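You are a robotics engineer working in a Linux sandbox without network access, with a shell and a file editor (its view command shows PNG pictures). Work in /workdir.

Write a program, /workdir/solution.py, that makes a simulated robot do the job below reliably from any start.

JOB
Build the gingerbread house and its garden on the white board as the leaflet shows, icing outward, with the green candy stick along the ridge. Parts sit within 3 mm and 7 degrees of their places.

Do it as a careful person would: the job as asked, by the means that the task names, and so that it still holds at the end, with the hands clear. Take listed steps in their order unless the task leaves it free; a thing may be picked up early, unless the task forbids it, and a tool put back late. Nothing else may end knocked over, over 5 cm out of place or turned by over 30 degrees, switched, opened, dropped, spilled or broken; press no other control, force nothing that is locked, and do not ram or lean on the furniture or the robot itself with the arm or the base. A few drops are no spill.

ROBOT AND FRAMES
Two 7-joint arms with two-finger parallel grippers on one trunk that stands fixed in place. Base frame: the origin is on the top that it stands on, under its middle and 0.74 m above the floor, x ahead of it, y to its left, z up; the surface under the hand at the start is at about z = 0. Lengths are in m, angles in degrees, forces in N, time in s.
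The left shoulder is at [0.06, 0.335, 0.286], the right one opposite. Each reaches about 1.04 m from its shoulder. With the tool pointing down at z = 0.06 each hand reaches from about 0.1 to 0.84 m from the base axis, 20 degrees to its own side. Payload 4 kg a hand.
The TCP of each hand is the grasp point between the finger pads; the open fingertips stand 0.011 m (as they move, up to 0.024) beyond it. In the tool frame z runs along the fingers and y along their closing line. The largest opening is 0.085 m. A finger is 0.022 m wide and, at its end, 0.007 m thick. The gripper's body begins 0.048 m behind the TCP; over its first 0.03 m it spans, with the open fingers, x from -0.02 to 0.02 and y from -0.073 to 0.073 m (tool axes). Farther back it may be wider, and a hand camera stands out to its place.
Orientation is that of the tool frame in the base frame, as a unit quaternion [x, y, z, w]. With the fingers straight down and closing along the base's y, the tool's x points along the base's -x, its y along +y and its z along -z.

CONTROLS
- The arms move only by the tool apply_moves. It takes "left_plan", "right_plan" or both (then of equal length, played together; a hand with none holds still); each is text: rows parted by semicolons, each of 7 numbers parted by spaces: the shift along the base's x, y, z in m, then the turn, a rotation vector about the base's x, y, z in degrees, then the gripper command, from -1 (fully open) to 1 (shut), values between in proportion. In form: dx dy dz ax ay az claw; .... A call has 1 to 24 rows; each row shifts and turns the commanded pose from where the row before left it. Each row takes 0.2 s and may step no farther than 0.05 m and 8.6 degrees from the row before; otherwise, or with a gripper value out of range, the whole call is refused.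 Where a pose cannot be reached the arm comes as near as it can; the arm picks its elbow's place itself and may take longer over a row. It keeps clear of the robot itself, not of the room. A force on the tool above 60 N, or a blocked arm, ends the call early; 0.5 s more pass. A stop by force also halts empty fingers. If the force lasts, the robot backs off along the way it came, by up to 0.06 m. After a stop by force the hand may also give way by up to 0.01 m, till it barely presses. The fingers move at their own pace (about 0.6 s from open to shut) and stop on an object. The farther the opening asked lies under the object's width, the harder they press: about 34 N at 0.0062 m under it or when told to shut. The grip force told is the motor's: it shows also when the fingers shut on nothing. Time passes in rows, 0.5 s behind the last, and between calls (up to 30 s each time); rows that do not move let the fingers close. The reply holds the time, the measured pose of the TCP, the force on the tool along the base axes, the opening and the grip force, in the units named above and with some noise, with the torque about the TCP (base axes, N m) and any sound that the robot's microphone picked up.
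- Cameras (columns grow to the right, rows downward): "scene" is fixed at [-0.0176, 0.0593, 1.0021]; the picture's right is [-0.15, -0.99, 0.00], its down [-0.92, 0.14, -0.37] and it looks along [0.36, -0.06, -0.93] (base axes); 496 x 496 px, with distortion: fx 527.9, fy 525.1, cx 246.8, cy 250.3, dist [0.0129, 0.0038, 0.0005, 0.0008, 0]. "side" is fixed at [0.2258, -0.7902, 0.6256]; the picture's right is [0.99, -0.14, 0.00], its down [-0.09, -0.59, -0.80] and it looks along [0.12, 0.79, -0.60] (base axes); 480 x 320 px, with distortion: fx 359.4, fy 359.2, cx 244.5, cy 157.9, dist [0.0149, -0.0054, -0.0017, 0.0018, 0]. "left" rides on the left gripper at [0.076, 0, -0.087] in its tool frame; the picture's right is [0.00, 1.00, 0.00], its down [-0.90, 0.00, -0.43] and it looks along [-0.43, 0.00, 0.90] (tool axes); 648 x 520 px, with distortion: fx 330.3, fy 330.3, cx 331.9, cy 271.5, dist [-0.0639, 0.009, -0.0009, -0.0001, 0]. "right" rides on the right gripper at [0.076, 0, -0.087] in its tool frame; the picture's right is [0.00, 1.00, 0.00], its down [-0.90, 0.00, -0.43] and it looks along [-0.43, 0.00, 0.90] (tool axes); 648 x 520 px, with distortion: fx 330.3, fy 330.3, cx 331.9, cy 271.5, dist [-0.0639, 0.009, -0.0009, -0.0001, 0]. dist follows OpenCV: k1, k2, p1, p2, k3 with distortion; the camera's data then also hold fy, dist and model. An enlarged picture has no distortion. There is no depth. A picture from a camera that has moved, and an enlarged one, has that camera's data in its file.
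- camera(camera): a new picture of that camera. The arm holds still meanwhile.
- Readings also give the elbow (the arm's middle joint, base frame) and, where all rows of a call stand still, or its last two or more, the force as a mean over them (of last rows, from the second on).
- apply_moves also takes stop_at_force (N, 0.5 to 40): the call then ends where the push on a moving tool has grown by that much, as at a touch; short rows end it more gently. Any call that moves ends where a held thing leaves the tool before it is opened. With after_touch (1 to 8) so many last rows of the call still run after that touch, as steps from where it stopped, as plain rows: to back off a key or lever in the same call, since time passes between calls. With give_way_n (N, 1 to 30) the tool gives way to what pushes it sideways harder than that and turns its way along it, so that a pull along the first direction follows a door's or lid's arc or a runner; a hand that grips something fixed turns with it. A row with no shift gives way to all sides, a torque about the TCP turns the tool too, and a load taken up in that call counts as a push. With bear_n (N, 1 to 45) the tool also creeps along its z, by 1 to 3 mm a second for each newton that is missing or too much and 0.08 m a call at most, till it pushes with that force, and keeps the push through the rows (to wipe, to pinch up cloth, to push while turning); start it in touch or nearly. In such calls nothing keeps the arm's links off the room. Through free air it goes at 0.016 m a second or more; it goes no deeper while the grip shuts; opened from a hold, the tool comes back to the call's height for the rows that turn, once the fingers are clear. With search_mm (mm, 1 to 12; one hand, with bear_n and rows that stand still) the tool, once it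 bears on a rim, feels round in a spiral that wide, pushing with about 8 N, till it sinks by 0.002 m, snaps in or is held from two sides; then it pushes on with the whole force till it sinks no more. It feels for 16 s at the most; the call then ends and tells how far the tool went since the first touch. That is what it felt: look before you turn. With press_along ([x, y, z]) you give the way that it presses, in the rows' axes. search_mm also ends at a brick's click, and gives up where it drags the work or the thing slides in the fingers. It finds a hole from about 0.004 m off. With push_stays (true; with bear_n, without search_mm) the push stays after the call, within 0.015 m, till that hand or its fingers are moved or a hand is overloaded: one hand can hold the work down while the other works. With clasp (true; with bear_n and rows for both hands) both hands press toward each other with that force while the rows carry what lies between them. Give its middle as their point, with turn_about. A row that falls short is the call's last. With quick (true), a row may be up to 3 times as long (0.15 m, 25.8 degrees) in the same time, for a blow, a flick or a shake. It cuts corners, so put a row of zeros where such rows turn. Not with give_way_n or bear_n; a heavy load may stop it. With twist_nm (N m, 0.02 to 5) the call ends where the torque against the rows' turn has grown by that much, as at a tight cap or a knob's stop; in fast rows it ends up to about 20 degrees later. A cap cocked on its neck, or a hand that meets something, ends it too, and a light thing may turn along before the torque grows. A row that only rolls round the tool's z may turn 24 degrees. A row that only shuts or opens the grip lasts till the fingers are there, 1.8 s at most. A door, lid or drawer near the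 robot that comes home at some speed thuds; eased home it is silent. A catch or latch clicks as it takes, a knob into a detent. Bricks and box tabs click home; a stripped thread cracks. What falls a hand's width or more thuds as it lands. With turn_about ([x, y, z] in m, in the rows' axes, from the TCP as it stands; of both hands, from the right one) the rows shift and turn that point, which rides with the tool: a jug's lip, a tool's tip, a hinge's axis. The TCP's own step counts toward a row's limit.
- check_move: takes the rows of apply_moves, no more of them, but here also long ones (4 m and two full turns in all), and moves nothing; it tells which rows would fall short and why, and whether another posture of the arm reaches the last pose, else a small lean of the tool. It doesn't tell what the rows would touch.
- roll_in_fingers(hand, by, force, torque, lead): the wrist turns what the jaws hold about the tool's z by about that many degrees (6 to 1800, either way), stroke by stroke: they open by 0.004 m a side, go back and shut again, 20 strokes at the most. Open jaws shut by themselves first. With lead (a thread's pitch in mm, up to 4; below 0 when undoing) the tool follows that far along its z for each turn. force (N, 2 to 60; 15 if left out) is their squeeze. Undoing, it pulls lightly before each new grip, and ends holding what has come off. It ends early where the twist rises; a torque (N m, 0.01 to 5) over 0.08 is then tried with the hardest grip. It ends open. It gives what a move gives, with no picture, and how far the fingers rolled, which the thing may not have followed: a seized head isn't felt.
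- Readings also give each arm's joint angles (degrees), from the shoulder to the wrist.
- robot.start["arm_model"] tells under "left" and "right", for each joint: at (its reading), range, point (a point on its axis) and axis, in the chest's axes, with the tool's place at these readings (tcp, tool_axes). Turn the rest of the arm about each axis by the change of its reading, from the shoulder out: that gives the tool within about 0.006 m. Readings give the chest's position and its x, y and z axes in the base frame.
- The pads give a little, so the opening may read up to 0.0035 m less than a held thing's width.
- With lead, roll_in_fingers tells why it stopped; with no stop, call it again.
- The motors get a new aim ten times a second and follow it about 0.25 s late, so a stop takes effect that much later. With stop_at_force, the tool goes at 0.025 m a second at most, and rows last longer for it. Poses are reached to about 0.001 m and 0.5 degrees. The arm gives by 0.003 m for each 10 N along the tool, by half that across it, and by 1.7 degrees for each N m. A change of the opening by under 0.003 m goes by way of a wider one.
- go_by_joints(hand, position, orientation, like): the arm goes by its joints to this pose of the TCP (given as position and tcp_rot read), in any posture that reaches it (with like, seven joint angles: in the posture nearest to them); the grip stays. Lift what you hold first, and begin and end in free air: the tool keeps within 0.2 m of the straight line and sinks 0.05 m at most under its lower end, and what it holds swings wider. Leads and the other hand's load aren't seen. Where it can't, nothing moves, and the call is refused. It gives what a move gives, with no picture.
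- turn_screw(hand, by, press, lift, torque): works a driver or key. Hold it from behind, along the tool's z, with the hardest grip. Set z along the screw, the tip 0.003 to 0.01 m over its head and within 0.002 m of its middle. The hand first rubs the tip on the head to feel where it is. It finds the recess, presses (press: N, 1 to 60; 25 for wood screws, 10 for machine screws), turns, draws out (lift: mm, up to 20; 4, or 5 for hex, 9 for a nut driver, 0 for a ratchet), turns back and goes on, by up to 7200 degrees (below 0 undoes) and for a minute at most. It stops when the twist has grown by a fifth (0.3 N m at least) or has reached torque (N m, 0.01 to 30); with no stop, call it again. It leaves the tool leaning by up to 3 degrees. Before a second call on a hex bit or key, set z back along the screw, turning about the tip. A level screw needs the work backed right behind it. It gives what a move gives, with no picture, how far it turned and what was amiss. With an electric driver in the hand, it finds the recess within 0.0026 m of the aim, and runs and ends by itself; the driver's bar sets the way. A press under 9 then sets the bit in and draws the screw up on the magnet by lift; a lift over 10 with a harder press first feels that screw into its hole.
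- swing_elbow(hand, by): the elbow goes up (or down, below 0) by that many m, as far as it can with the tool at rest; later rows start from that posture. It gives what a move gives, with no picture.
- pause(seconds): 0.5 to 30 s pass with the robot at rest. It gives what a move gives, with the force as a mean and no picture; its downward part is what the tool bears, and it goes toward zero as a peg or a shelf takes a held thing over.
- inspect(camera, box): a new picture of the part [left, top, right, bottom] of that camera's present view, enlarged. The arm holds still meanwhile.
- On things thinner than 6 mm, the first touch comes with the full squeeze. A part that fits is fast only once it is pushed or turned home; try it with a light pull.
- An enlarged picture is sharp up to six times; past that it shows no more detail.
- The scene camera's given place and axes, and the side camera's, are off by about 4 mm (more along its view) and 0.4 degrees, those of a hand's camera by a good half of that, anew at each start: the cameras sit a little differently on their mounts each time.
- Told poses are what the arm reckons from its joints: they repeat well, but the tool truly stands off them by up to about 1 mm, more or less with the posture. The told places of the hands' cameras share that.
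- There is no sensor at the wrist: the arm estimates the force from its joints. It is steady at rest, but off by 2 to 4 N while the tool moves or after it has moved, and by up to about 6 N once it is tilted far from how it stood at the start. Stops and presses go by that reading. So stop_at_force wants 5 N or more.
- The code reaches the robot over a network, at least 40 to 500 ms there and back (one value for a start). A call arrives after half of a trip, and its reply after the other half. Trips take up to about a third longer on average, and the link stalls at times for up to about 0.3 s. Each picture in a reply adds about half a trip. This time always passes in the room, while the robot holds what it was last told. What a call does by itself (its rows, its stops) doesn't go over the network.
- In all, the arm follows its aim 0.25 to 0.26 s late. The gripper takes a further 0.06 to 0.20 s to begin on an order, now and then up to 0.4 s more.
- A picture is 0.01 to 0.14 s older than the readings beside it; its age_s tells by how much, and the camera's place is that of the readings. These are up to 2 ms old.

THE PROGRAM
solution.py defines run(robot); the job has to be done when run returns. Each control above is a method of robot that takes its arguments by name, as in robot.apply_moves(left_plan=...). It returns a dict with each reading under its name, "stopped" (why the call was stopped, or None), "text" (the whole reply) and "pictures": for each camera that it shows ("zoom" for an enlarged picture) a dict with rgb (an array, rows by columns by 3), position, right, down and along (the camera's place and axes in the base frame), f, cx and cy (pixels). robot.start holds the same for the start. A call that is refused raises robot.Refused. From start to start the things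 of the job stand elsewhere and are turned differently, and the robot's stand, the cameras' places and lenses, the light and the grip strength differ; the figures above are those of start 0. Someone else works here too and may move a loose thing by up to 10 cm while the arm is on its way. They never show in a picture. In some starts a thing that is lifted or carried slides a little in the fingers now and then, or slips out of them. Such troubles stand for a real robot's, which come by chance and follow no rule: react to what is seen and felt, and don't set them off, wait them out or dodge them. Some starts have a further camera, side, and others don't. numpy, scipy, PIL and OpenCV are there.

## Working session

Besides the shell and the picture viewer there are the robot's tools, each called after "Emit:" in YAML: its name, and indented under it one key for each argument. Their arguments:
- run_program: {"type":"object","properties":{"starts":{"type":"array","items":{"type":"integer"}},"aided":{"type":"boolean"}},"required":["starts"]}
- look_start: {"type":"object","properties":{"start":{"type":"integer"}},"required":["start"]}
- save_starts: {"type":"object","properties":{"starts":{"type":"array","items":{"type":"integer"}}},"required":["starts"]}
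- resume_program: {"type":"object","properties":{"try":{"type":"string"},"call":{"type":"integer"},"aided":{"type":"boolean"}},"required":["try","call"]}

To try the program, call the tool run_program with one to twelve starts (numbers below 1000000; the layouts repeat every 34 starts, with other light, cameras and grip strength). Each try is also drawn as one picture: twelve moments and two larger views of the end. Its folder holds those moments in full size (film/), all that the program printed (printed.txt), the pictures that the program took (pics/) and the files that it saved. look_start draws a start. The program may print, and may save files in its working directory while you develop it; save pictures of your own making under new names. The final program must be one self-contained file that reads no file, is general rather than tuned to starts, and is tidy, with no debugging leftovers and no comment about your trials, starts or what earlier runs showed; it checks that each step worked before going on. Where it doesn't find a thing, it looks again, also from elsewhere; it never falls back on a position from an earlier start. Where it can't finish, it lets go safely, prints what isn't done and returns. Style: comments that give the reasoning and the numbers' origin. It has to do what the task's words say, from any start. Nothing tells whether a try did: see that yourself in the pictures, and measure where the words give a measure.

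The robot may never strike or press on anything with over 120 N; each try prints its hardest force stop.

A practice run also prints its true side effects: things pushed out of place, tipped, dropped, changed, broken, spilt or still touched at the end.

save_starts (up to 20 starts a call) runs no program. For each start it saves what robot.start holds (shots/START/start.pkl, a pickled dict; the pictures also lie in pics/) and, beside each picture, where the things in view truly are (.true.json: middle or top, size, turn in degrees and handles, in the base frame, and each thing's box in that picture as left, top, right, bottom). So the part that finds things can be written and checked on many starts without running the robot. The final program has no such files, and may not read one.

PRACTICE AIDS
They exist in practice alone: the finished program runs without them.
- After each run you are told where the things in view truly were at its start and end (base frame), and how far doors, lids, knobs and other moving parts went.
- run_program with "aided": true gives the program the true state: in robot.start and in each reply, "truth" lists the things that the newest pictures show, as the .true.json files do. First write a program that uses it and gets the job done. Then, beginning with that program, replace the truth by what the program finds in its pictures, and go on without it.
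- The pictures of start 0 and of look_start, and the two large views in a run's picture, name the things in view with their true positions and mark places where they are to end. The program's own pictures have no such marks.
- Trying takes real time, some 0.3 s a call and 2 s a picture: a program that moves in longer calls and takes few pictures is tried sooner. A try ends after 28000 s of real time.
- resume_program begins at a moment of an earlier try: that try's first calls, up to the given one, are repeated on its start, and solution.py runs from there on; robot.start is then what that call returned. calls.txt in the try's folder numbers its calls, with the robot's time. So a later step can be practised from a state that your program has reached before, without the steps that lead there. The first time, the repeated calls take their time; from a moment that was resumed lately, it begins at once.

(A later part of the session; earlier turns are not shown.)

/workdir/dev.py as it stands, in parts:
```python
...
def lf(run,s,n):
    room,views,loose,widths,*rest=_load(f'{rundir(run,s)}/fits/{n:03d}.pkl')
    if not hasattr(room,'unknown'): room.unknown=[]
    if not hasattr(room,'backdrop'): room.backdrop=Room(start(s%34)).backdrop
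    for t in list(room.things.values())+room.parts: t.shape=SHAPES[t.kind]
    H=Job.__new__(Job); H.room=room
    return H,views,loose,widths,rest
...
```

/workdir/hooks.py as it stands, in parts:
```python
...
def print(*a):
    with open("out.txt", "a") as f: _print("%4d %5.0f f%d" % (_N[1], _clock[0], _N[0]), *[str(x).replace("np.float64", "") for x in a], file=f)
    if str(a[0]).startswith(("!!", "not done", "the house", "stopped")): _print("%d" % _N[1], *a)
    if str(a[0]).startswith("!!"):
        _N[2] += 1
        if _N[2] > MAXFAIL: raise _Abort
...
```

```bash
cd /workdir && python - <<'E'
import cv2,numpy as np
ims=[cv2.imread(f'/workdir/runs/039_start352/fits/{n:03d}.jpg') for n in (149,154,159)]+[cv2.imread('/workdir/runs/039_start346/fits/225.jpg')]
ims=[cv2.resize(i,(680,680)) for i in ims]
cv2.imwrite('/workdir/m.png',np.vstack([np.hstack(ims[:2]),np.hstack(ims[2:])]))
E
grep -h "  fingers" runs/03[789]_start*/out.txt | awk '{gsub(/\[/,"");print $5}' | sort | uniq -c | tr '\n' ';'
```

```text
      1 0.17;      1 0.19;      1 0.38;      1 0.39;      1 0.4;      1 0.41;      1 0.44;      1 0.45;      3 0.46;      6 0.47;      5 0.48;      1 0.49;      3 0.5;      6 0.51;      2 0.52;      3 0.53;      3 0.54;      1 0.55;      2 0.56;      1 0.76;      1 0.8;      3 0.83;      2 0.85;      1 0.86;      1 0.87;      1 0.88;      2 0.91;      7 0.92;      6 0.93;      6 0.94;      1 0.95;      2 0.96;      8 0.97;      4 0.98;      8 0.99;     14 1.;
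```

View /workdir/m.png

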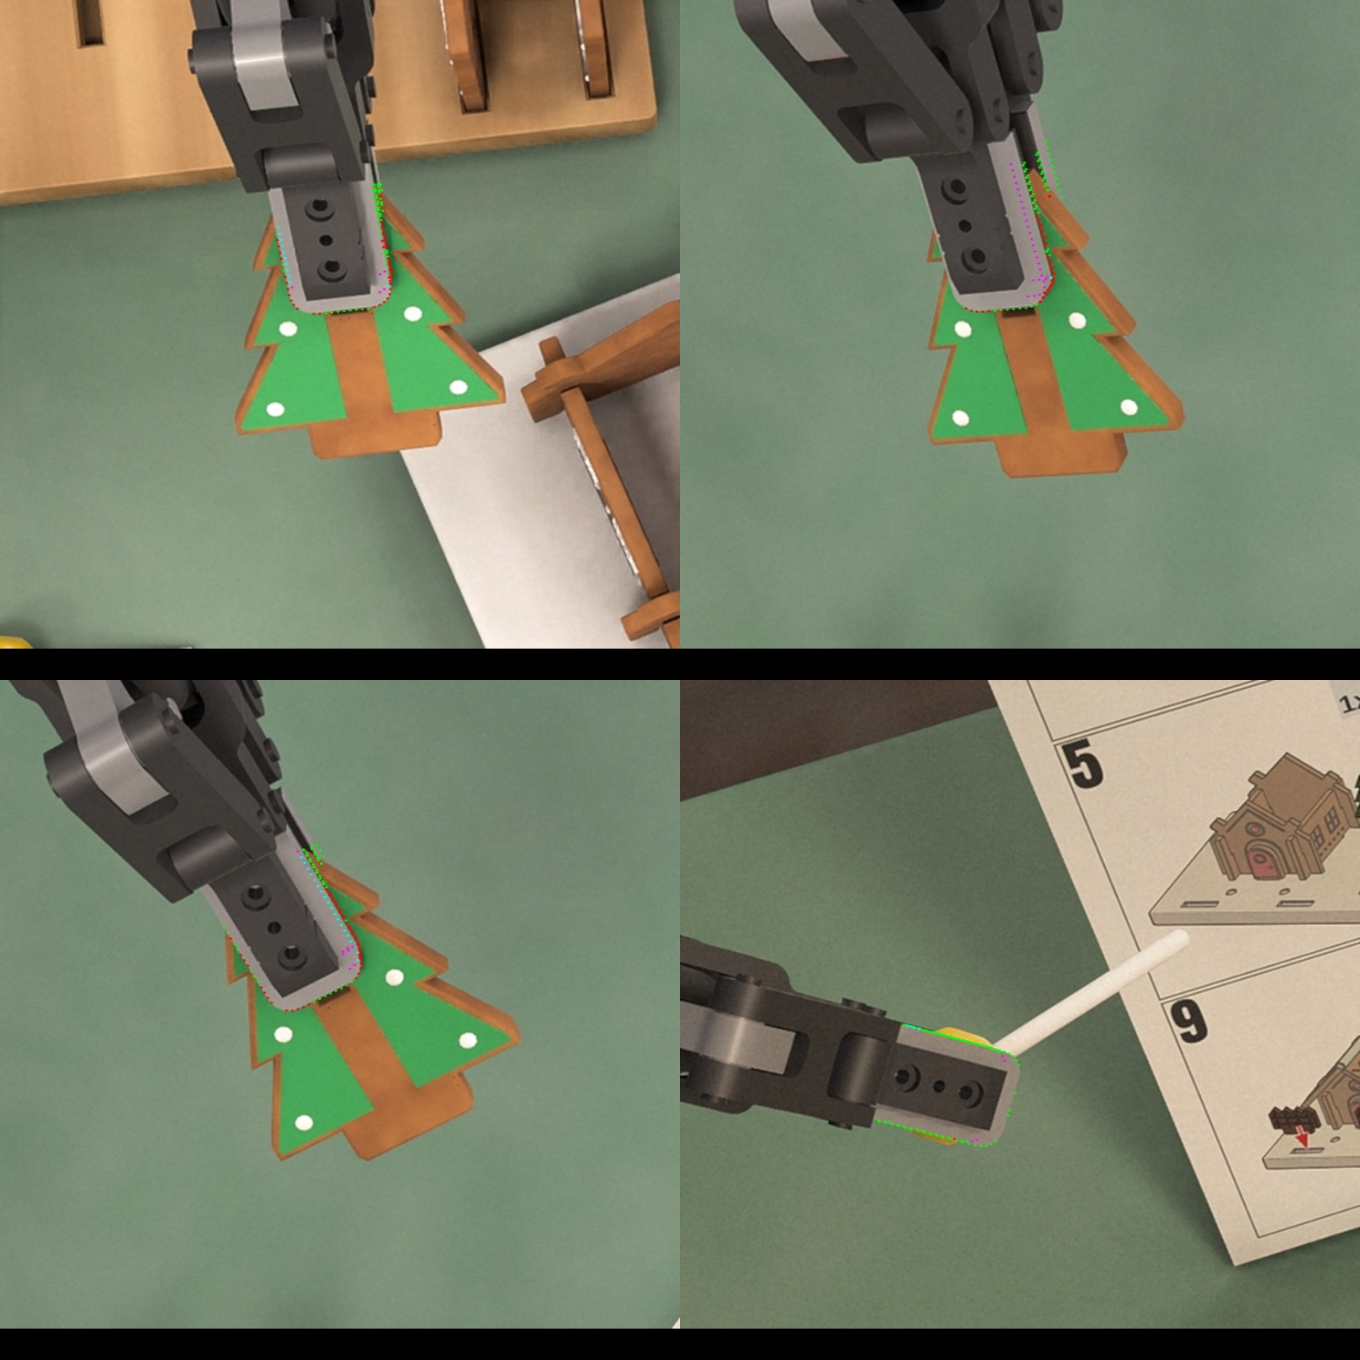

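```bash
cd /workdir && cat src/d_vision.py; grep -n "MATERIAL\|COLOUR\|tree" src/b_shapes.py
```

```text
# ---------------------------------------------------------------- pictures, and fitting shapes to them

class View:
    """A picture without distortion, and the pose of the camera that took it."""

    def __init__(self, picture, source):
        """source is a fixed camera's name, or an arm; then tool and width tell how its gripper stood."""
        self.source, self.arm = source, None if isinstance(source, str) else source
        self.tool = self.width = None
        self.f, self.centre = picture["f"], vec(picture["cx"], picture["cy"])
        rgb = np.ascontiguousarray(picture["rgb"])
        if picture.get("dist") is not None:
            ideal = np.array([(self.f, 0, picture["cx"]), (0, self.f, picture["cy"]), (0, 0, 1)])
            real = ideal.copy()
            real[1, 1] = picture.get("fy", self.f)
            rgb = cv2.undistort(rgb, real, np.array(picture["dist"], float), None, ideal)
        self.rgb = rgb.astype(np.float32)
        self.size = vec(*rgb.shape[1::-1])
        axes = np.array([picture["right"], picture["down"], picture["along"]]).T
        self.T = pose(Rotation.from_matrix(axes).as_matrix(), 1000 * np.array(picture["position"]))

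    def pixels(self, seen):
        """Pixels of points that are given in the camera's frame."""
        return self.centre + self.f * seen[..., :2] / np.maximum(seen[..., 2:], 1e-3)

    def project(self, points):
        return self.pixels(apply(inv(self.T), points))

    def inside(self, pixels, margin=0):
        return ((pixels >= margin) & (pixels <= self.size - 1 - margin)).all(-1)

    def rays(self, pixels):
        pixels = np.asarray(pixels, float)
        return np.concatenate([(pixels - self.centre) / self.f, np.ones_like(pixels[..., :1])], -1) @ self.T[:3, :3].T

    def on_level(self, pixels, z):
        rays = self.rays(pixels)
        return self.T[:3, 3] + rays * (z - self.T[2, 3]) / np.minimum(rays[..., 2:], -1e-3)

    def on_table(self, pixels):
        return (np.abs(self.on_level(pixels, 0) - (300, 0, 0)) < (430, 700, 1)).all(-1)

    def colours(self, pixels):
        maps = np.asarray(pixels, np.float32)
        return cv2.remap(self.rgb, maps[..., 0], maps[..., 1], cv2.INTER_LINEAR, borderMode=cv2.BORDER_REPLICATE)


def clipped(loop, near=15.0):
    """The part of a loop that lies before the camera."""
    if loop[:, 2].min() >= near:
        return loop
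    kept = []
    for a, b in zip(loop, np.roll(loop, -1, 0)):
        if a[2] >= near:
            kept.append(a)
        if (a[2] >= near) != (b[2] >= near):
            kept.append(a + (b - a) * (near - a[2]) / (b[2] - a[2]))
    return np.array(kept).reshape(-1, 3)


def render(view, bodies):
    """For each pixel: one over the depth, the number of the body (-1: the table) and its material.

    bodies are pairs of a shape and its pose in the camera's frame.
    """
    width, height = view.size.astype(int)
    nearness = np.zeros((height, width), np.float32)
    which, material = np.full((height, width), -1, np.int16), np.zeros((height, width), np.int8)
    us = ((np.arange(width) - view.centre[0]) / view.f).astype(np.float32)
    vs = ((np.arange(height) - view.centre[1]) / view.f).astype(np.float32)
    for number, (shape, T) in enumerate(bodies):
        normals = shape.normals @ T[:3, :3].T
        offsets = shape.offsets + normals @ T[:3, 3]
        for i in np.flatnonzero(offsets < -1e-3):
            loops = [np.clip(view.pixels(c), -2e4, 2e4) for c in (clipped(apply(T, p)) for p in shape.faces[i][0])
                     if len(c)]
            if not loops:
                continue
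            x0, y0 = np.maximum(np.floor(loops[0].min(0)), 0).astype(int)
            x1, y1 = np.minimum(np.ceil(loops[0].max(0)) + 1, view.size).astype(int)
            if x1 <= x0 or y1 <= y0:
                continue
            mask = np.zeros((y1 - y0, x1 - x0), np.uint8)
            cv2.fillPoly(mask, [np.round((p - (x0, y0)) * 16).astype(np.int32) for p in loops], 1, shift=4)
            a, b, c = normals[i] / offsets[i]
            depths = np.maximum(apply(T, shape.faces[i][0][0])[:, 2], 15)
            near = np.clip(a * us[x0:x1] + b * vs[y0:y1, None] + c, 1 / depths.max(), 1 / depths.min())
            area = np.s_[y0:y1, x0:x1]
            front = (mask > 0) & (near > nearness[area])
            nearness[area][front], which[area][front], material[area][front] = near[front], number, shape.materials[i]
    return nearness, which, material


# Differences of log colour don't depend on exposure or colour cast. Brightness counts least, since
# shadows change it as much as materials do.
FEATURES = vec((1, -1, 0), (0, 0.6, -0.6), (0.12, 0.17, 0.06))
SIGNATURES = np.log(np.array([(3 * colours)[:3] for colours in COLOURS.values()]) + 8.0) @ FEATURES.T


class Edges:
    """Points on the visible edges of some bodies, and the colour steps found near each in a picture."""

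    def __init__(self, view, bodies, tracked, reach):
        self.view = view
        nearness, which, material = render(view, bodies)
        parts = [(np.full(len(p[0]), k), *p) for k in tracked for p in [self.outline(view, *bodies[k])]]
        body, points, ways, marks = (np.concatenate(column) for column in zip(*parts))
        poses = np.array([T for _, T in bodies])[body]
        seen = np.einsum("nij,nj->ni", poses[:, :3, :3], points) + poses[:, :3, 3]
        pixels = view.pixels(seen)
        along = unit(view.pixels(seen + 0.1 * np.einsum("nij,nj->ni", poses[:, :3, :3], ways)) - pixels)
        normals = np.c_[-along[:, 1], along[:, 0]]
        keep = view.inside(pixels, 5) & (seen[:, 2] > 20)
        body, points, marks, seen, pixels, normals = (a[keep] for a in (body, points, marks, seen, pixels, normals))

        # What the drawing shows on the two sides tells whether an edge is visible, and how it should look.
        sides = [tuple(np.round(pixels + s * normals).astype(int).T[::-1]) for s in (-2.5, 2.5)]
        slack = 3 + 8 * seen[:, 2] / view.f
        hidden = [(nearness[s] > 1 / np.maximum(seen[:, 2] - np.where(which[s] == body, 3 * slack, slack), 1))
                  for s in sides]
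        own = [which[s] == body for s in sides]
        beyond = ~view.on_table(pixels)  # past the table's edges, any colour may show
        before, after = (np.where(beyond & (which[s] < 0), MATERIALS.index("room"), material[s]) for s in sides)
        keep = ~hidden[0] & ~hidden[1] & np.where(marks, own[0] & own[1], own[0] | own[1])
        self.body, self.points, self.normals = body[keep], points[keep], normals[keep]
        self.pixels, self.scale = pixels[keep], seen[keep, 2] / view.f
        # An opening is darker than what surrounds it, in the same hue.
        contrast = (SIGNATURES[after][:, None] - SIGNATURES[before][:, :, None]).reshape(-1, 9, 3)
        self.contrast = np.where(marks[:, None, None], (0, 0, 0.25), contrast)[keep]
        self.distinct = (np.linalg.norm(self.contrast, axis=2).max(1) > 0.05) & (marks | (before != after))[keep]
        self.search(reach)

    @staticmethod
    def outline(view, shape, T):
        """Points every 5 pixels on creases, silhouettes and marks, with the edges' directions."""
        eye = inv(T)[:3, 3]
        facing = (shape.normals @ eye > shape.offsets)[shape.edge_faces]
        edges = shape.edges[(facing[:, 0] != facing[:, 1]) | (facing[:, 0] & shape.sharp)]
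        count = len(edges)
        edges = np.concatenate([edges] + [np.stack([m, np.roll(m, -1, 0)], 1) for m in shape.marks])
        ends = np.clip(view.pixels(apply(T, edges)), -2000, 2600)
        lengths = np.linalg.norm(ends[:, 1] - ends[:, 0], axis=1)
        counts = np.where(lengths > 1.5, np.ceil(lengths / 5), 0).astype(int)
        edge = np.repeat(np.arange(len(edges)), counts)
        part = (np.arange(len(edge)) - np.repeat(np.cumsum(counts) - counts, counts) + 0.5) / counts[edge]
        ways = edges[edge, 1] - edges[edge, 0]
        return edges[edge, 0] + part[:, None] * ways, unit(ways), edge >= count

    def search(self, reach):
        """The peaks of the expected colour step along each normal: their offsets (pixels) and merits."""
        self.offsets = self.merits = np.zeros((len(self.pixels), 1))
        if not len(self.pixels):
            return
        span = int(np.clip(reach / np.median(self.scale), 3, 70)) + 4
        steps = np.arange(-span, span + 1.0)
        line = self.pixels[:, None] + steps[:, None] * self.normals[:, None]
        along = np.c_[self.normals[:, 1], -self.normals[:, 0]][:, None]
        profile = sum(self.view.colours(line + s * along) for s in (-1.2, 0, 1.2)) / 3
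        slope = gaussian_filter1d(profile, 1.0, 1, order=1) / (gaussian_filter1d(profile, 3.0, 1) + 8) @ FEATURES.T
        answer = np.where(self.distinct[:, None], (slope @ unit(self.contrast).transpose(0, 2, 1)).max(2),
                          np.abs(slope[..., 2]))
        a, b, c = answer[:, :-2], answer[:, 1:-1], answer[:, 2:]
        peak = (b > a) & (b >= c) & (b > 0.006)
        self.offsets = steps[1:-1] + np.where(peak, 0.5 * (c - a) / np.maximum(2 * b - a - c, 1e-9), 0)
        self.merits = np.where(peak, b ** 2 / (b ** 2 + 0.02 ** 2) * np.sqrt(np.abs(b) / b.max(1, keepdims=True)
                                                                             .clip(1e-6)), 0)

    def shifts(self, bodies):
        """How far (pixels) each point lies along its normal when the bodies have these poses."""
        poses = np.array([T for _, T in bodies])[self.body]
        seen = np.einsum("nij,nj->ni", poses[:, :3, :3], self.points) + poses[:, :3, 3]
        return ((self.view.pixels(seen) - self.pixels) * self.normals).sum(1)

    def match(self, shifts, width):
        """The likeliest peak for each point: its distance (mm) and its weight (0 to 1)."""
        misses = (self.offsets - shifts[:, None]) * self.scale[:, None]
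        weights = self.merits * np.exp(-0.5 * (misses / np.hypot(width, 0.8 * self.scale)[:, None]) ** 2)
        best = np.arange(len(shifts)), weights.argmax(1)
        return misses[best], weights[best]

    def votes(self, shifts, width):
        """Much the same weights, summed up for many sets of shifts (mm) at once."""
        places = np.arange(-60, 61) * width / 2
        misses = self.offsets * self.scale[:, None]
        table = np.zeros((len(misses), len(places)))
        point, peak = np.nonzero(self.merits)
        np.maximum.at(table, point, self.merits[point, peak, None]
                      * np.exp(-0.5 * ((misses[point, peak, None] - places) / width) ** 2))
        table *= (self.scale * np.where(self.distinct, 1, 0.3))[:, None]
        return table[np.arange(len(table)), np.clip(np.round(2 * shifts / width).astype(int) + 60, 0, 120)].sum(1)


class Fit:
    """Finds the numbers x for which drawn edges lie on the edges in the pictures.

    scene(x, k) gives the bodies in the frame of view k's camera; the first `tracked` of them are fitted,
    the others only hide things or lie behind them. sigma is how far each number is expected to be from 0.
    Each of the widths (mm) is one round, from coarse to fine. A round wider than 5 mm begins with a random
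    search, so that it isn't caught by a wrong edge on the way.
    """

    def __init__(self, views, scene, tracked, sigma, widths):
        sigma = np.array(sigma, float)
        self.x = np.zeros(len(sigma))
        for width in widths:
            self.edges = [Edges(v, scene(self.x, k), range(tracked), 2.5 * width) for k, v in enumerate(views)]

            def shifts(x):
                return [e.shifts(scene(x, k)) for k, e in enumerate(self.edges)]

            def in_mm(values):
                return np.concatenate([v * e.scale for v, e in zip(values, self.edges)])

            here = in_mm(shifts(self.x))
            J = np.array([(in_mm(shifts(self.x + 0.05 * d)) - here) / 0.05 for d in np.eye(len(sigma))]).T
            if width > 5:
                self.x, width = self.x + self.scatter(J, sigma), 2
            # Neighbouring points err together: 10 mm of edge count as one measurement of 0.25 mm.
            trust = np.concatenate([np.where(e.distinct, 1, 0.5) * 5 * e.scale / 10 / (0.25 ** 2 + (0.3 * e.scale) ** 2)
                                    for e in self.edges])
            for narrow in np.linspace(1, 0.5, 6):
                matches = [e.match(s, width * narrow) for e, s in zip(self.edges, shifts(self.x))]
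                misses, weights = (np.concatenate(column) for column in zip(*matches))
                W = J.T * (weights * trust)
                self.information = W @ J + np.diag(sigma ** -2.0)
                self.x = self.x + np.linalg.solve(self.information, W @ misses - self.x / sigma ** 2)
        self.matches = [e.match(s, 0.5) for e, s in zip(self.edges, shifts(self.x))]

    def scatter(self, J, sigma):
        """The step with the most votes; each round of tries is drawn round the best ones of the round before."""
        random, best = np.random.default_rng(0), np.zeros((1, len(sigma)))
        ends = np.cumsum([len(e.scale) for e in self.edges])[:-1]
        for spread, width in ((1.2, 2.0), (0.4, 1.5), (0.15, 1.0), (0.07, 1.0)):
            noise = random.normal(size=(1500, len(sigma))) * random.random((1500, 1)) ** 0.3
            tries = np.vstack([best, best[random.integers(len(best), size=1500)] + spread * sigma * noise])
            votes = sum(e.votes(s, width) for e, s in zip(self.edges, np.split(tries @ J.T, ends, 1)))
            best = tries[np.argsort(-votes * np.exp(-0.01 * ((tries / sigma) ** 2).sum(1)))[:25]]
        return best[0]

    def support(self, body=None):
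        """The share of a body's distinct edges that the pictures confirm, and their length (mm)."""
        found = length = 0.0
        for edges, (_, weights) in zip(self.edges, self.matches):
            lengths = 5 * edges.scale * edges.distinct * (body is None or edges.body == body)
            found, length = found + lengths @ (weights > 0.12), length + lengths.sum()
        return found / max(length, 1e-6), length
5:COLOURS = {"table": [(88, 112, 86)], "board": [(195, 190, 180)], "wood": [(170, 128, 72)], "ginger": [(130, 76, 38)],
10:MATERIALS = list(COLOURS)
67:        self.materials = np.array([MATERIALS.index(m) for _, m in self.faces])
137:        "tabbed tree": Shape().prism([mirrored(tabbed)], PLATE, "ginger")
139:        "pointed tree": Shape().prism([mirrored(pointed)], PLATE, "ginger")
188:                   ("tabbed tree", shift(-30, 23)), ("pointed tree", shift(-30, 69, -11)),
```

```bash
cd /workdir && sed -n 1,14p src/b_shapes.py; sed -n 104,165p src/b_shapes.py; grep -n "ginger\|MATERIALS\|SIGNATURES" src/f_search.py src/e_room.py; python - <<'E'
from dev import *
H,views,loose,w,rest=lf(39,352,149)
v=views[0]; print(v.size); s=v.size[0]/680
for name,(x,y) in dict(green=(440,360),brown=(365,380),pad=(298,300),table=(100,500)).items(): print(name,v.rgb[int(y*s*780/744),int(x*s)])
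E
```

```text
# ---------------------------------------------------------------- the kit
# All sizes were measured in close pictures of the parts. A plate's frame has x along it, z up from the
# line that it rests on, and its iced face looking along -y.

COLOURS = {"table": [(88, 112, 86)], "board": [(195, 190, 180)], "wood": [(170, 128, 72)], "ginger": [(130, 76, 38)],
           "white": [(195, 195, 190), (125, 120, 112)], "yellow": [(205, 160, 25)], "paper": [(190, 178, 155)],
           "red": [(145, 28, 28)], "dark": [(40, 40, 40)], "pad": [(100, 98, 98)],
           "red candy": [(175, 135, 130), (135, 40, 35), (195, 180, 170)], "green candy": [(195, 195, 190), (45, 110, 55)],
           "room": [(60, 50, 45), (190, 190, 190), (70, 80, 120)]}
MATERIALS = list(COLOURS)
PLATE = 3.3  # half of a plate's thickness


class Shape:
APEX = 105.5  # the gables' peak over the board; their slopes fall at 45 degrees
SLOPE = shift(z=APEX) @ turn(y=45)  # x down the right-hand slope, z out of it


def gable(doorway):
    lug = apply(SLOPE, vec((61, 0, 0), (61, 0, 7.5), (59.5, 0, 10), (48.5, 0, 10), (47, 0, 7.5), (47, 0, 0)))
    half = [(35, 0), (36.2, 2.5), (36.2, 29.5), (43.8, 29.5), (43.8, 2.5), (45, 0), (56, 0), (56, APEX - 56)]
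    half = doorway + half + [(x, z) for x, _, z in lug] + [(0, APEX)]
    shape = Shape().prism([mirrored(half)], PLATE, "ginger").slabs((56, 0, APEX - 56))
    shape.box((0, -PLATE, -66), (66, PLATE, 0), SLOPE)
    for side in (np.eye(4), turn(z=180)):
        shape.box((60, -PLATE, -30), (79, PLATE, 0), side @ SLOPE).box((47, -PLATE, 0), (61, PLATE, 10), side @ SLOPE)
    return shape.finish()


def kit():
    boughs = [(31, 0), (31, 4), (19, 24.2), (24.7, 24.2), (14, 45), (18.7, 45)]
    wall = tab(25) + [(60, 0), (60, 59), (50, 59), (48.8, 56.5), (48.8, 29.5), (41.2, 29.5), (41.2, 56.5), (40, 59)]
    fence = tab(18) + [(28, 0), (28, 26), (21, 34), (14, 26), (7, 34), (0, 26)]
    tabbed = tab(15) + boughs + [(9.6, 62), (5, 62), (3.8, 59.5), (3.8, 31)]
    pointed = [(3.8, 31), (3.8, 2.5), (5, 0)] + boughs + [(0, 80)]
    lug_holes = [[(x - 4.2, 29), (x - 4.2, 44.4), (x + 4.2, 44.4), (x + 4.2, 29)] for x in (-45, 45)]
    hook = [(11 - x, z) for x, z in arc(0, 65.5, 11, 0, 185, 9)] + [(21.7, 62), (21.5, 59)]
    ball = np.radians(np.linspace(11, 172, 11))
    return {
        "wall": Shape().prism([mirrored(wall)], PLATE, "ginger").slabs((60, 0, 59), (25, -10, 0)).finish(),
        "door gable": gable(arc(0, 28, 13, 84, 0, 6) + [(13, 0)]),
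        "window gable": gable([]),
        "roof": Shape().prism([rounded(68, 45, 3, 45)] + lug_holes, PLATE, "ginger").slabs((68, 0, 90)).finish(),
        "door": Shape().prism([mirrored(tab(11) + [(16, 0)] + arc(0, 30, 16, 0, 82, 6))], PLATE, "ginger")
                       .prism([mirrored([(13.1, 2)] + arc(0, 30, 13.1, 0, 82, 6))], 0.1, "red", shift(y=-PLATE - 0.1))
                       .slabs((16, 0, 38), (11, -10, 46)).finish(),
        "fence": Shape().prism([mirrored(fence)], PLATE, "ginger").slabs((28, 0, 34), (18, -10, 0)).finish(),
        "tabbed tree": Shape().prism([mirrored(tabbed)], PLATE, "ginger")
                              .slabs((15, -10, 0), (31, 0, 14), (25, 14, 34), (19, 34, 53), (14, 53, 62)).finish(),
        "pointed tree": Shape().prism([mirrored(pointed)], PLATE, "ginger")
                               .slabs((31, 0, 14), (25, 14, 34), (19, 34, 53), (14, 53, 66), (7, 66, 80)).finish(),
        # The round parts stand on their origin. A cane's hook points along x.
        "cane": Shape().tube([(0, 0), (0, 63.5)] + hook, [4, 4] + [4.2] * 10 + [3.7], "red candy")
                       .box((-4, -4, 0), (4, 4, 70)).box((-4, -4, 59), (26.2, 4, 81)).finish(),
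        "stick": Shape().tube([(0, 0), (0, 130)], 5.5, "green candy").box((-5.5, -5.5, 0), (5.5, 5.5, 130)).finish(),
        "lollipop": Shape().tube([(0, 0), (0, 54.8)], 2.5, "white")
                           .tube([(0, z) for z in 67 - 12.5 * np.cos(ball)], 12.5 * np.sin(ball), "yellow")
                           .box((-2.5, -2.5, 0), (2.5, 2.5, 55)).box((-12, -12, 55), (12, 12, 79)).finish(),
    }


# The openings in the board and the racks. Slots: middle, yaw and half length. Holes: middle and radius.
SLOTS = {"board": [(-65, 25, 90, 25.6), (15, 25, 90, 25.6), (85, 35, 0, 15.6), (-25, -30, 0, 11.6),
                   (-79, -82, 0, 18.6), (29, -82, 0, 18.6)],
         "large rack": [(0, 46 * k - 115, 0, half) for k, half in enumerate((25.6, 25.6, 56.6, 56.6, 68.6, 68.6))],
         "small rack": [(-30, 46 * k - 115, 0, half) for k, half in enumerate((11.6, 18.6, 18.6, 15.6, 31.6))]}
HOLES = {"board": [(-55, -58, 4.4), (5, -58, 4.4), (95, -60, 3)], "large rack": [],
         "small rack": [(45, -110, 3), (45, -50, 4.4), (45, 10, 4.4), (45, 70, 6)]}
REST_HEIGHT = {"board": 20, "large rack": 22, "small rack": 22, "leaflet": 0}


def slab(kind, half_x, half_y, radius, fillet, material):
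    """The board or a rack, with its corners and edges rounded; its origin is the middle of its top."""
    height = REST_HEIGHT[kind]
    profile = arc(-fillet, fillet - height, fillet, -90, 0, 4) + arc(-fillet, -fillet, fillet, 0, 90, 4)
    shape = Shape().loft([np.insert(rounded(half_x + out, half_y + out, radius + out), 2, z, 1) for out, z in profile], material)
src/f_search.py:18:                   "ginger": (red > 0.46) & (yellow > 0.06) & (yellow < 0.6),
src/f_search.py:22:        for name in ("white", "brown", "ginger"):
src/f_search.py:108:    return probes + [(np.concatenate(plates), "ginger", 0.6)] if plates else probes
src/f_search.py:125:            bare = cv2.erode(known * (material == MATERIALS.index(name)), disc) > 0
[496. 496.]
green [ 83. 189. 102.]
brown [205. 131.  75.]
pad [175. 163. 157.]
table [136. 154. 130.]
```

```bash
cd /workdir && awk '$1>=372 && $1<=560' runs/039_start107/out.txt | grep -v "over \|refit\|tries" | cut -c1-210
```

```text
 377   777 f145  at [-0.5 -0.1 -0.5 -0.  -0.1  0.1]
 378   779 f145  grip 30.4 24.4 30.0 18.8
 392   815 f153  crossed [ -1.3  -1.6  -0.1   0.2  -3.1 -15.4]
 392   815 f153 !! right cane: it has shifted too far in the fingers
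 396   824 f153 !! right cane: it slipped out of the fingers
 401   833 f153  strays [(2.5, array([ 382., -357.,   30.]))]
 408   853 f237  made out cane 0.52 [ 427. -327.   68.] [ 0.18  0.54 -0.82]
 413   882 f237  strays [((2.6), array([ 572., -646.,   15.])), ((3.0), array([331., 512.,  15.]))]
 419   895 f313  made out cane 0.98 [ 576. -703.    2.] [-0.   -1.    0.02]
 419   895 f313 plan right cane 6.2 [('leave', 'right', 'a hole of the small rack'), ('take', 'left', 'a hole of the small rack'), ('leave', 'left', 'right cane')] 30.4 [ 0.    0.87 -0.5 ] [11. -1. 64.]
 426   931 f314  at [-0.8 -0.1 -0.7 -0.  -0.1  0.1]
 427   933 f314  grip 30.4 24.4 24.4 0.9
 429   936 f314 !! right cane: the fingers closed to 24.4 mm
 434   944 f314 plan right cane 6.1 [('leave', 'right', 'a hole of the small rack'), ('take', 'left', 'a hole of the small rack'), ('leave', 'left', 'right cane')] 30.4 [ 0.    0.71 -0.71] [11. -3. 66.]
 440   969 f315  at [ 0.3  0.5 -0.3 -0.2 -0.2  0. ]
 441   971 f315  grip 30.4 24.4 24.4 0.7
 443   974 f315 !! right cane: the fingers closed to 24.4 mm
 449   984 f315 plan right cane 6.3 [('leave', 'right', 'a hole of the small rack'), ('take', 'left', 'a hole of the small rack'), ('leave', 'left', 'right cane')] 30.4 [ 0.    0.71 -0.71] [11. -3. 66.]
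 455  1008 f316  at [-0.3 -0.1 -0.  -0.   0.1 -0.2]
 456  1009 f316  grip 30.4 24.4 24.4 0.1
 458  1013 f316 !! right cane: the fingers closed to 24.4 mm
 464  1025 f316 plan right cane 6.3 [('leave', 'right', 'a hole of the small rack'), ('take', 'left', 'a hole of the small rack'), ('leave', 'left', 'right cane')] 30.4 [ 0.    0.87 -0.5 ] [11. -1. 64.]
 470  1049 f317  at [-0.2 -0.1  0.7  0.   0.   0. ]
 471  1051 f317  grip 30.4 24.4 25.2 1.2
 473  1054 f317 !! right cane: the fingers closed to 25.2 mm
 479  1066 f317 plan right cane 7.8 [('leave', 'right', 'a hole of the small rack'), ('take', 'right', 'a hole of the small rack'), ('leave', 'right', 'right cane')] 30.4 [0. 1. 0.] [11.  3. 63.]
 485  1095 f318  at [ 0.4 -0.4  0.  -0.1  0.1 -0.1]
 486  1097 f318  grip 30.4 24.4 28.3 15.7
 489  1101 f319 !! right cane: it slipped out of the fingers
 496  1112 f319  strays [((0.4), array([ 573., -646.,   15.])), (2.5, array([ 586., -664.,   30.]))]
 502  1128 f343  made out cane 0.98 [ 583. -707.    2.] [-0.02 -1.    0.03]
 502  1128 f343 plan right cane 7.8 [('leave', 'right', 'a hole of the small rack'), ('take', 'right', 'a hole of the small rack'), ('leave', 'right', 'right cane')] 30.4 [0. 1. 0.] [11.  3. 63.]
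 508  1153 f344  at [-0.4 -0.4 -0.2  0.1 -0.5  0.1]
 509  1156 f344  grip 30.4 24.4 30.0 19.3
 512  1162 f344 !! right cane: it slipped out of the fingers
 517  1170 f344  strays [((1.2), array([ 319., -276.,   15.])), (2.5, array([ 483., -279.,   30.]))]
 524  1193 f366  made out cane 1.0 [ 276. -290.    5.] [-0.01 -1.    0.  ]
 524  1193 f366 plan right cane 9.1 [('leave', 'right', 'a hole of the small rack'), ('take', 'left', 'a hole of the small rack'), ('leave', 'left', 'right cane')] 8 [ 0.    0.71 -0.71] [-0. -4. 28.]
 531  1223 f369  at [-1.6  0.  -0.7  0.   0.   0.2]
 532  1225 f369  grip 8.0 2.0 7.9 29.0
 537  1232 f370   fingers [  0.92 192.93]
 537  1232 f375  measured [ 0.3 -0.  -0.3  0.   0.3 -0. ]
 537  1232 f375 plan right cane 3.2 [('leave', 'right', 'a hole of the small rack'), ('take', 'left', 'a hole of the small rack'), ('leave', 'left', 'right cane')] 7.9 [-0.    0.71 -0.7 ] [-0. -4. 29.]
 541  1248 f378  held 0.96 86 0.5 0.7 False
 546  1256 f378   line [0 0 0] [0.7 0.  0.5]
 548  1258 f378  in -0.3 [-0.   0.1  0.3  0.  -0.1  0.1]
 548  1258 f379  held 0.89 32 0.2 0.1 False
 548  1258 f381   rocked 1.0 [-0.3  0.7  0.4  1.1  0.6 -0.5]
 551  1263 f383  verify 1 [ 1.5 -1.2 -0.5  2.3  0.1  6.7]
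 555  1273 f386  verify 2 [ 0.5 -1.2 -0.5  2.2 -0.1  2.9]
 555  1273 f386 plan right cane 1.4 [('leave', 'left', 'right cane')] 30.4 [ 0.    0.34 -0.94] [11. -2. 54.]
```

```bash
cd /workdir && for d in runs/03[6789]_start*; do grep -H "!!\|FORCED" $d/out.txt | grep -v "made out in\|didn't get there" | sed 's#runs/##;s#/out.txt:##' | cut -c1-110; done | grep -i "cane\|lolli\|stick\|slipped" | awk '{$3="";$4="";print}' | tr '\n' '|' | sed 's/_start/ s/g' | fold -w 4000; echo; echo; grep -H "crossed" runs/039_start*/out.txt | cut -c1-120
```

```text
037 s104 456   !! lollipop: it has slid in the fingers|037 s107 413   !! left cane: it slipped out of the fingers|037 s107 427   !! left cane: no arm can take it to its place|037 s110 356   !! left cane: it didn't go in|037 s113 486   !! left cane: it has slid in the fingers|037 s113 490   !! left cane: no arm can take it to its place|037 s113 494   !! left cane: no arm can take it to its place|037 s122 471   !! right cane: no arm can take it to its place|037 s122 477   !! right cane: no arm can take it to its place|037 s130 507   !! lollipop: it has slid in the fingers|037 s130 581   !! lollipop: it didn't go in|037 s130 659   !! lollipop: the fingers closed to 20.4 mm|037 s130 672   !! lollipop: the fingers closed to 20.4 mm|037 s130 685   !! lollipop: the fingers closed to 20.4 mm|037 s130 700   !! lollipop: the fingers closed to 20.0 mm|037 s130 717   !! lollipop: it slipped out of the fingers|038 s107 392   !! lollipop: no free way for the left arm|038 s107 413   !! lollipop: no free way for the left arm|038 s113 423   !! lollipop: it has slid in the fingers|038 s113 473   !! lollipop: it didn't go in|038 s113 512   !! lollipop: it didn't go in|038 s310 383   !! left cane: it has slid in the fingers|038 s315 339   !! left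 cane: it has slid in the fingers|038 s315 341   !! left cane: it slipped out of the fingers|038 s315 371   !! left cane: no arm can take it to its place|038 s330 385   !! left cane: no arm can take it to its place|038 s330 392   !! left cane: no arm can take it to its place|039 s107 392   !! right cane: it has shifted too far in the fingers|039 s107 396   !! right cane: it slipped out of the fingers|039 s107 429   !! right cane: the fingers closed to 24.4 mm|039 s107 443   !! right cane: the fingers closed to 24.4 mm|039 s107 458   !! right cane: the fingers closed to 24.4 mm|039 s107 473   !! right cane: the fingers closed to 25.2 mm|039 s107 489   !! right cane: it slipped out of the fingers|039 s107 512   !! right cane: it slipped out of the fingers|039 s341 309   !! left fence: it slipped out of the fingers|039 s341 425   FORCED DROP cane [ 302. -136. 70.]|039 s341 428   !! left cane: it slipped out of the fingers|039 s343 184   !! pointed tree half: it slipped out of the fingers|039 s343 383   FORCED DROP cane [279. 105. 42.]|039 s343 386   !! left cane: it slipped out of the fingers|039 s343 400   !! left cane: no arm can take it to its place|039 s343 463   !! lollipop: the right arm fell short|039 s343 511   !! left cane: no arm can take it to its place|039 s343 517   !! left cane: no arm can take it to its place|039 s346 138   !! door: it slipped out of the fingers|039 s346 257   !! candy stick: it has slid in the fingers|039 s346 390   FORCED DROP lollipop [211. 127. 103.]|039 s346 393   !! lollipop: it slipped out of the fingers|039 s346 409   !! lollipop: no arm can take it to its place|039 s350 260   FORCED DROP stick [317. 9. 140.]|039 s350 263   !! candy stick: it slipped out of the fingers|039 s350 323   !! left fence: it slipped out of the fingers|039 s352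 205   !! tabbed tree half: it slipped out of the fingers|039 s355 316   FORCED DROP stick [247. -2. 185.]|039 s355 319   !! candy stick: it slipped out of the fingers|039 s355 379   !! candy stick: no arm can take it to its place|039 s355 441   FORCED DROP cane [ 236. -255. 49.]|039 s355 444   !! left cane: it slipped out of the fingers|039 s355 465   !! left cane: it slipped out of the fingers|039 s355 491   !! left cane: the fingers closed to 23.9 mm|039 s355 500   !! left cane: it isn't where it was|039 s355 624   !! candy stick: no arm can take it to its place|039 s355 628   !! candy stick: no arm can take it to its place|039 s356 141   !! door: it slipped out of the fingers|039 s356 290   !! door: it slipped out of the fingers|039 s358 46   !! left wall: it slipped out of the fingers|039 s358 420   FORCED DROP lollipop [ 242. -206. 237.]|039 s358 423   !! lollipop: it slipped out of the fingers|039 s358 435   !! lollipop: no arm ca
n take it to its place|039 s362 115   !! door gable: it slipped out of the fingers|

runs/039_start107/out.txt: 392   815 f153  crossed [ -1.3  -1.6  -0.1   0.2  -3.1 -15.4]
runs/039_start107/out.txt: 637  1446 f426  crossed [-2.3  0.5  1.9 -0.8 -1.9 -0.5]
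runs/039_start113/out.txt: 432   710 f153  crossed [-0.7 -1.5  0.4  3.2 -0.2  6.4]
runs/039_start113/out.txt: 464   770 f174  crossed [-1.3 -0.2  1.8 -2.3 -2.  -2.9]
runs/039_start341/out.txt: 532  1106 f232  crossed [-0.2 -0.2  0.1 -1.9  0.5  0.9]
runs/039_start343/out.txt: 452   893 f295  crossed [ 0.4  0.1 -0.8  2.2 -0.  -0.9]
runs/039_start343/out.txt: 491   986 f309  crossed [-0.8  1.2 -1.8 -0.5 -1.6  1.1]
runs/039_start350/out.txt: 483   949 f234  crossed [ 0.9 -0.2 -0.5  0.6  0.3  0. ]
runs/039_start355/out.txt: 608  1273 f589  crossed [-1.3 -0.1  1.5  0.5 -0.9  0.7]
```

```bash
cd /workdir && awk '$1>=425 && $1<=560' runs/039_start355/out.txt | grep -v "over \|refit\|tries" | cut -c1-200; for s in 107 113 341 343 350 355; do echo == $s; awk '/plan lollipop/{p=1} /plan (left|right) cane/{p=0} p' runs/039_start$s/out.txt | grep "plan\|crossed\| in \|!!\|verify\|early" | cut -c1-130; done
```

```text
 425   852 f393   line [0 0 0] [ 0.4 -0.1  0.1]
 427   853 f393  in -0.6 [ 0.4  0.2  0.6 -0.2  0.3  0.3]
 427   853 f394  held 1.0 92 0.7 0.1 False
 430   857 f396  verify 1 [-0.  -0.  -0.   0.   0.  -0.2]
 430   857 f396  verify 1 [-0.  -0.  -0.   0.   0.  -0.2]
 430   857 f396 plan left cane 1.3 [('leave', 'left', 'left cane')] 30.4 [ 0.   -0.34 -0.94] [11.  2. 54.]
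 437   877 f399  at [-0.7 -0.4  0.5 -0.   0.1 -0.3]
 438   878 f399  grip 30.4 24.4 30.0 16.5
 441   883 f399 FORCED DROP cane [ 236. -255.   49.]
 444   886 f399 !! left cane: it slipped out of the fingers
 451   899 f399  strays [((1.5), array([ 279., -307.,   15.])), (2.5, array([ 226., -197.,   30.]))]
 457   914 f423  made out cane 0.97 [ 235. -278.   26.] [-0.01 -1.   -0.  ]
 457   914 f423 plan left cane 6.3 [('leave', 'right', 'a hole of the small rack'), ('take', 'left', 'a hole of the small rack'), ('leave', 'left', 'left cane')] 30.4 [ 0.    0.87 -0.5 ] [11. -1. 64.]
 463   935 f426  at [-0.2 -0.3  0.5  0.  -0.4 -0.3]
 464   936 f426  grip 30.4 24.4 26.7 5.8
 465   937 f426 !! left cane: it slipped out of the fingers
 471   943 f426  strays [((0.8), array([ 277., -305.,   15.])), (1.2, array([ 265., -305.,   31.]))]
 482   980 f510  made out cane 0.99 [ 236. -272.   25.] [-0.02 -1.    0.01]
 482   980 f510 plan left cane 6.2 [('leave', 'right', 'a hole of the small rack'), ('take', 'left', 'a hole of the small rack'), ('leave', 'left', 'left cane')] 30.4 [ 0.    0.87 -0.5 ] [11. -1. 64.]
 488  1016 f513  at [-0.1  0.3  0.8 -0.1 -0.1  0.1]
 489  1017 f513  grip 30.4 24.4 23.9 0.1
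 491  1020 f513 !! left cane: the fingers closed to 23.9 mm
 496  1026 f513 plan left cane 6.5 [('leave', 'right', 'a hole of the small rack'), ('take', 'left', 'a hole of the small rack'), ('leave', 'left', 'left cane')] 30.4 [ 0.    0.87 -0.5 ] [11. -1. 64.]
 500  1043 f516 !! left cane: it isn't where it was
 507  1055 f516  strays [((0.9), array([ 318., -265.,   15.])), (2.5, array([ 264., -305.,   30.]))]
 515  1077 f538  made out cane 0.98 [ 289. -229.   26.] [-0.03 -1.    0.01]
 515  1077 f538 plan left cane 8.8 [('offer', 'left', None), ('take', 'right', None), ('leave', 'right', 'left cane')] 8 [0. 1. 0.] [ 0.  2. 24.]
 525  1115 f541  at [-0.1  0.7  0.3  0.2  0.2 -0.1]
 526  1117 f541  grip 8.0 2.0 8.0 16.0
 531  1124 f542   fingers [  0.98 192.86]
 531  1124 f547  measured [-0.1  0.   0.6  0.1 -0.1 -0. ]
 531  1124 f547 plan left cane 2.8 [('offer', 'left', None), ('take', 'right', None), ('leave', 'right', 'left cane')] 8.0 [0.   1.   0.01] [-0.  2. 25.]
 539  1148 f548  at [-0.1 -0.3 -0.5  0.2 -0.2  0.2]
 540  1149 f548  grip 30.4 24.4 30.0 16.5
 549  1166 f549   fingers [  0.94 166.75]
 549  1166 f554  measured [ 1.2 -0.1 -0.3  0.1  0.8 -0.7]
 549  1166 f554 plan left cane 0.7 [('leave', 'right', 'left cane')] 30.0 [-0.   -0.16 -0.99] [11.  4. 54.]
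 552  1173 f557  held 0.94 118 0.8 1.1 False
 557  1179 f557   line [0 0 0] [ 1.3 -1.  -0.1]
 559  1182 f557  in 1.1 [-0.3 -0.1 -1.  -0.   0.3  0.1]
 559  1182 f558  held 0.96 88 0.3 1.0 False
 559  1182 f560   rocked 0.95 [ 1.   0.1  0.2  0.2 -0.7  0.7]
== 107
 609  1375 f410 plan lollipop 3.9 [('leave', 'right', 'lollipop')] 26 [-0.5  -0.5  -0.71] [-2. -2. 63.]
 626  1415 f417 plan lollipop 0.2 [('leave', 'right', 'lollipop')] 24.8 [-0.54 -0.49 -0.68] [-1. -2. 64.]
 637  1446 f426  crossed [-2.3  0.5  1.9 -0.8 -1.9 -0.5]
 642  1455 f426  in 0.0 [ 0.   0.2  0.  -0.  -0.1 -0.1]
 645  1459 f429  verify 1 [-0.4 -0.5  0.1  0.7 -0.6  0. ]
 645  1459 f429  verify 1 [-0.4 -0.5  0.1  0.7 -0.6  0. ]
== 113
 442   722 f158 plan lollipop 4.6 [('leave', 'right', 'lollipop')] 26 [-0.71  0.41 -0.58] [-4.  2. 64.]
 453   747 f165 plan lollipop 0.3 [('leave', 'right', 'lollipop')] 24.8 [-0.72  0.36 -0.59] [-3.  1. 65.]
 464   770 f174  crossed [-1.3 -0.2  1.8 -2.3 -2.  -2.9]
 471   779 f174  in 0.4 [-0.2  0.9 -0.3 -0.3  0.  -0.3]
 474   783 f177  verify 1 [-0.5  1.2 -0.1 -1.8 -0.3 -0. ]
 474   783 f177  verify 1 [-0.5  1.2 -0.1 -1.8 -0.3 -0. ]
== 341
 505  1035 f216 plan lollipop 2.4 [('leave', 'left', 'lollipop')] 26 [-0.97  0.   -0.26] [-5.  0. 66.]
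 521  1074 f223 plan lollipop 0.4 [('leave', 'left', 'lollipop')] 24.1 [-0.97 -0.01 -0.25] [-4. -0. 66.]
 532  1106 f232  crossed [-0.2 -0.2  0.1 -1.9  0.5  0.9]
 537  1114 f232  in 1.7 [-0.4 -0.3 -1.8  0.1  0.1  0.1]
 540  1118 f235  verify 1 [-0.4  2.8 -0.  -3.8 -0.8 -0. ]
 540  1118 f235  verify 1 [-0.4  2.8 -0.  -3.8 -0.8 -0. ]
== 343
 424   820 f279 plan lollipop 2.4 [('leave', 'right', 'lollipop')] 26 [-0.97  0.   -0.26] [-5.  0. 66.]
 440   859 f286 plan lollipop 0.4 [('leave', 'right', 'lollipop')] 23.900000000000002 [-0.97  0.02 -0.26] [-4.  0. 66.]
 452   893 f295  crossed [ 0.4  0.1 -0.8  2.2 -0.  -0.9]
 457   901 f295  in 2.7 [-0.1 -0.2 -2.7 -0.1  0.2 -0.2]
 463   915 f298 !! lollipop: the right arm fell short
 471   936 f298 plan lollipop 1.7 [('leave', 'left', 'lollipop')] 26 [-0.5   0.   -0.87] [-2.  0. 63.]
 491   986 f309  crossed [-0.8  1.2 -1.8 -0.5 -1.6  1.1]
 498   995 f309  in 1.3 [-0.1  0.  -1.4 -0.2 -0.1 -0.1]
 501   999 f312  verify 1 [-1.7 -2.   0.   2.7 -1.9  0. ]
 501   999 f312  verify 1 [-1.7 -2.   0.   2.7 -1.9  0. ]
 511  1024 f316 !! left cane: no arm can take it to its place
 517  1037 f316 !! left cane: no arm can take it to its place
== 350
 460   900 f218 plan lollipop 2.6 [('leave', 'left', 'lollipop')] 26 [-0.97  0.   -0.26] [-5.  0. 66.]
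 472   922 f225 plan lollipop 0.6 [('leave', 'left', 'lollipop')] 24.1 [-0.97 -0.   -0.24] [-4. -0. 66.]
 483   949 f234  crossed [ 0.9 -0.2 -0.5  0.6  0.3  0. ]
 488   957 f234  in 2.1 [-0.1 -0.3 -2.1  0.1  0.1  0. ]
 491   961 f237  verify 1 [-1.1  1.6  0.1 -2.4 -2.1  0. ]
 491   961 f237  verify 1 [-1.1  1.6  0.1 -2.4 -2.1  0. ]
== 355
 585  1229 f573 plan lollipop 2.6 [('leave', 'right', 'lollipop')] 26 [-0.5   0.   -0.87] [-2.  0. 63.]
 597  1251 f580 plan lollipop 0.1 [('leave', 'right', 'lollipop')] 23.900000000000002 [-0.53  0.   -0.85] [-3.  0. 63.]
 608  1273 f589  crossed [-1.3 -0.1  1.5  0.5 -0.9  0.7]
 613  1281 f589  in 1.7 [ 0.3 -0.4 -1.7 -0.2 -0.2 -0.1]
 616  1285 f592  verify 1 [-0.5 -1.1  0.1  1.3 -0.8  0. ]
 616  1285 f592  verify 1 [-0.5 -1.1  0.1  1.3 -0.8  0. ]
 624  1306 f596 !! candy stick: no arm can take it to its place
 628  1315 f596 !! candy stick: no arm can take it to its place
```

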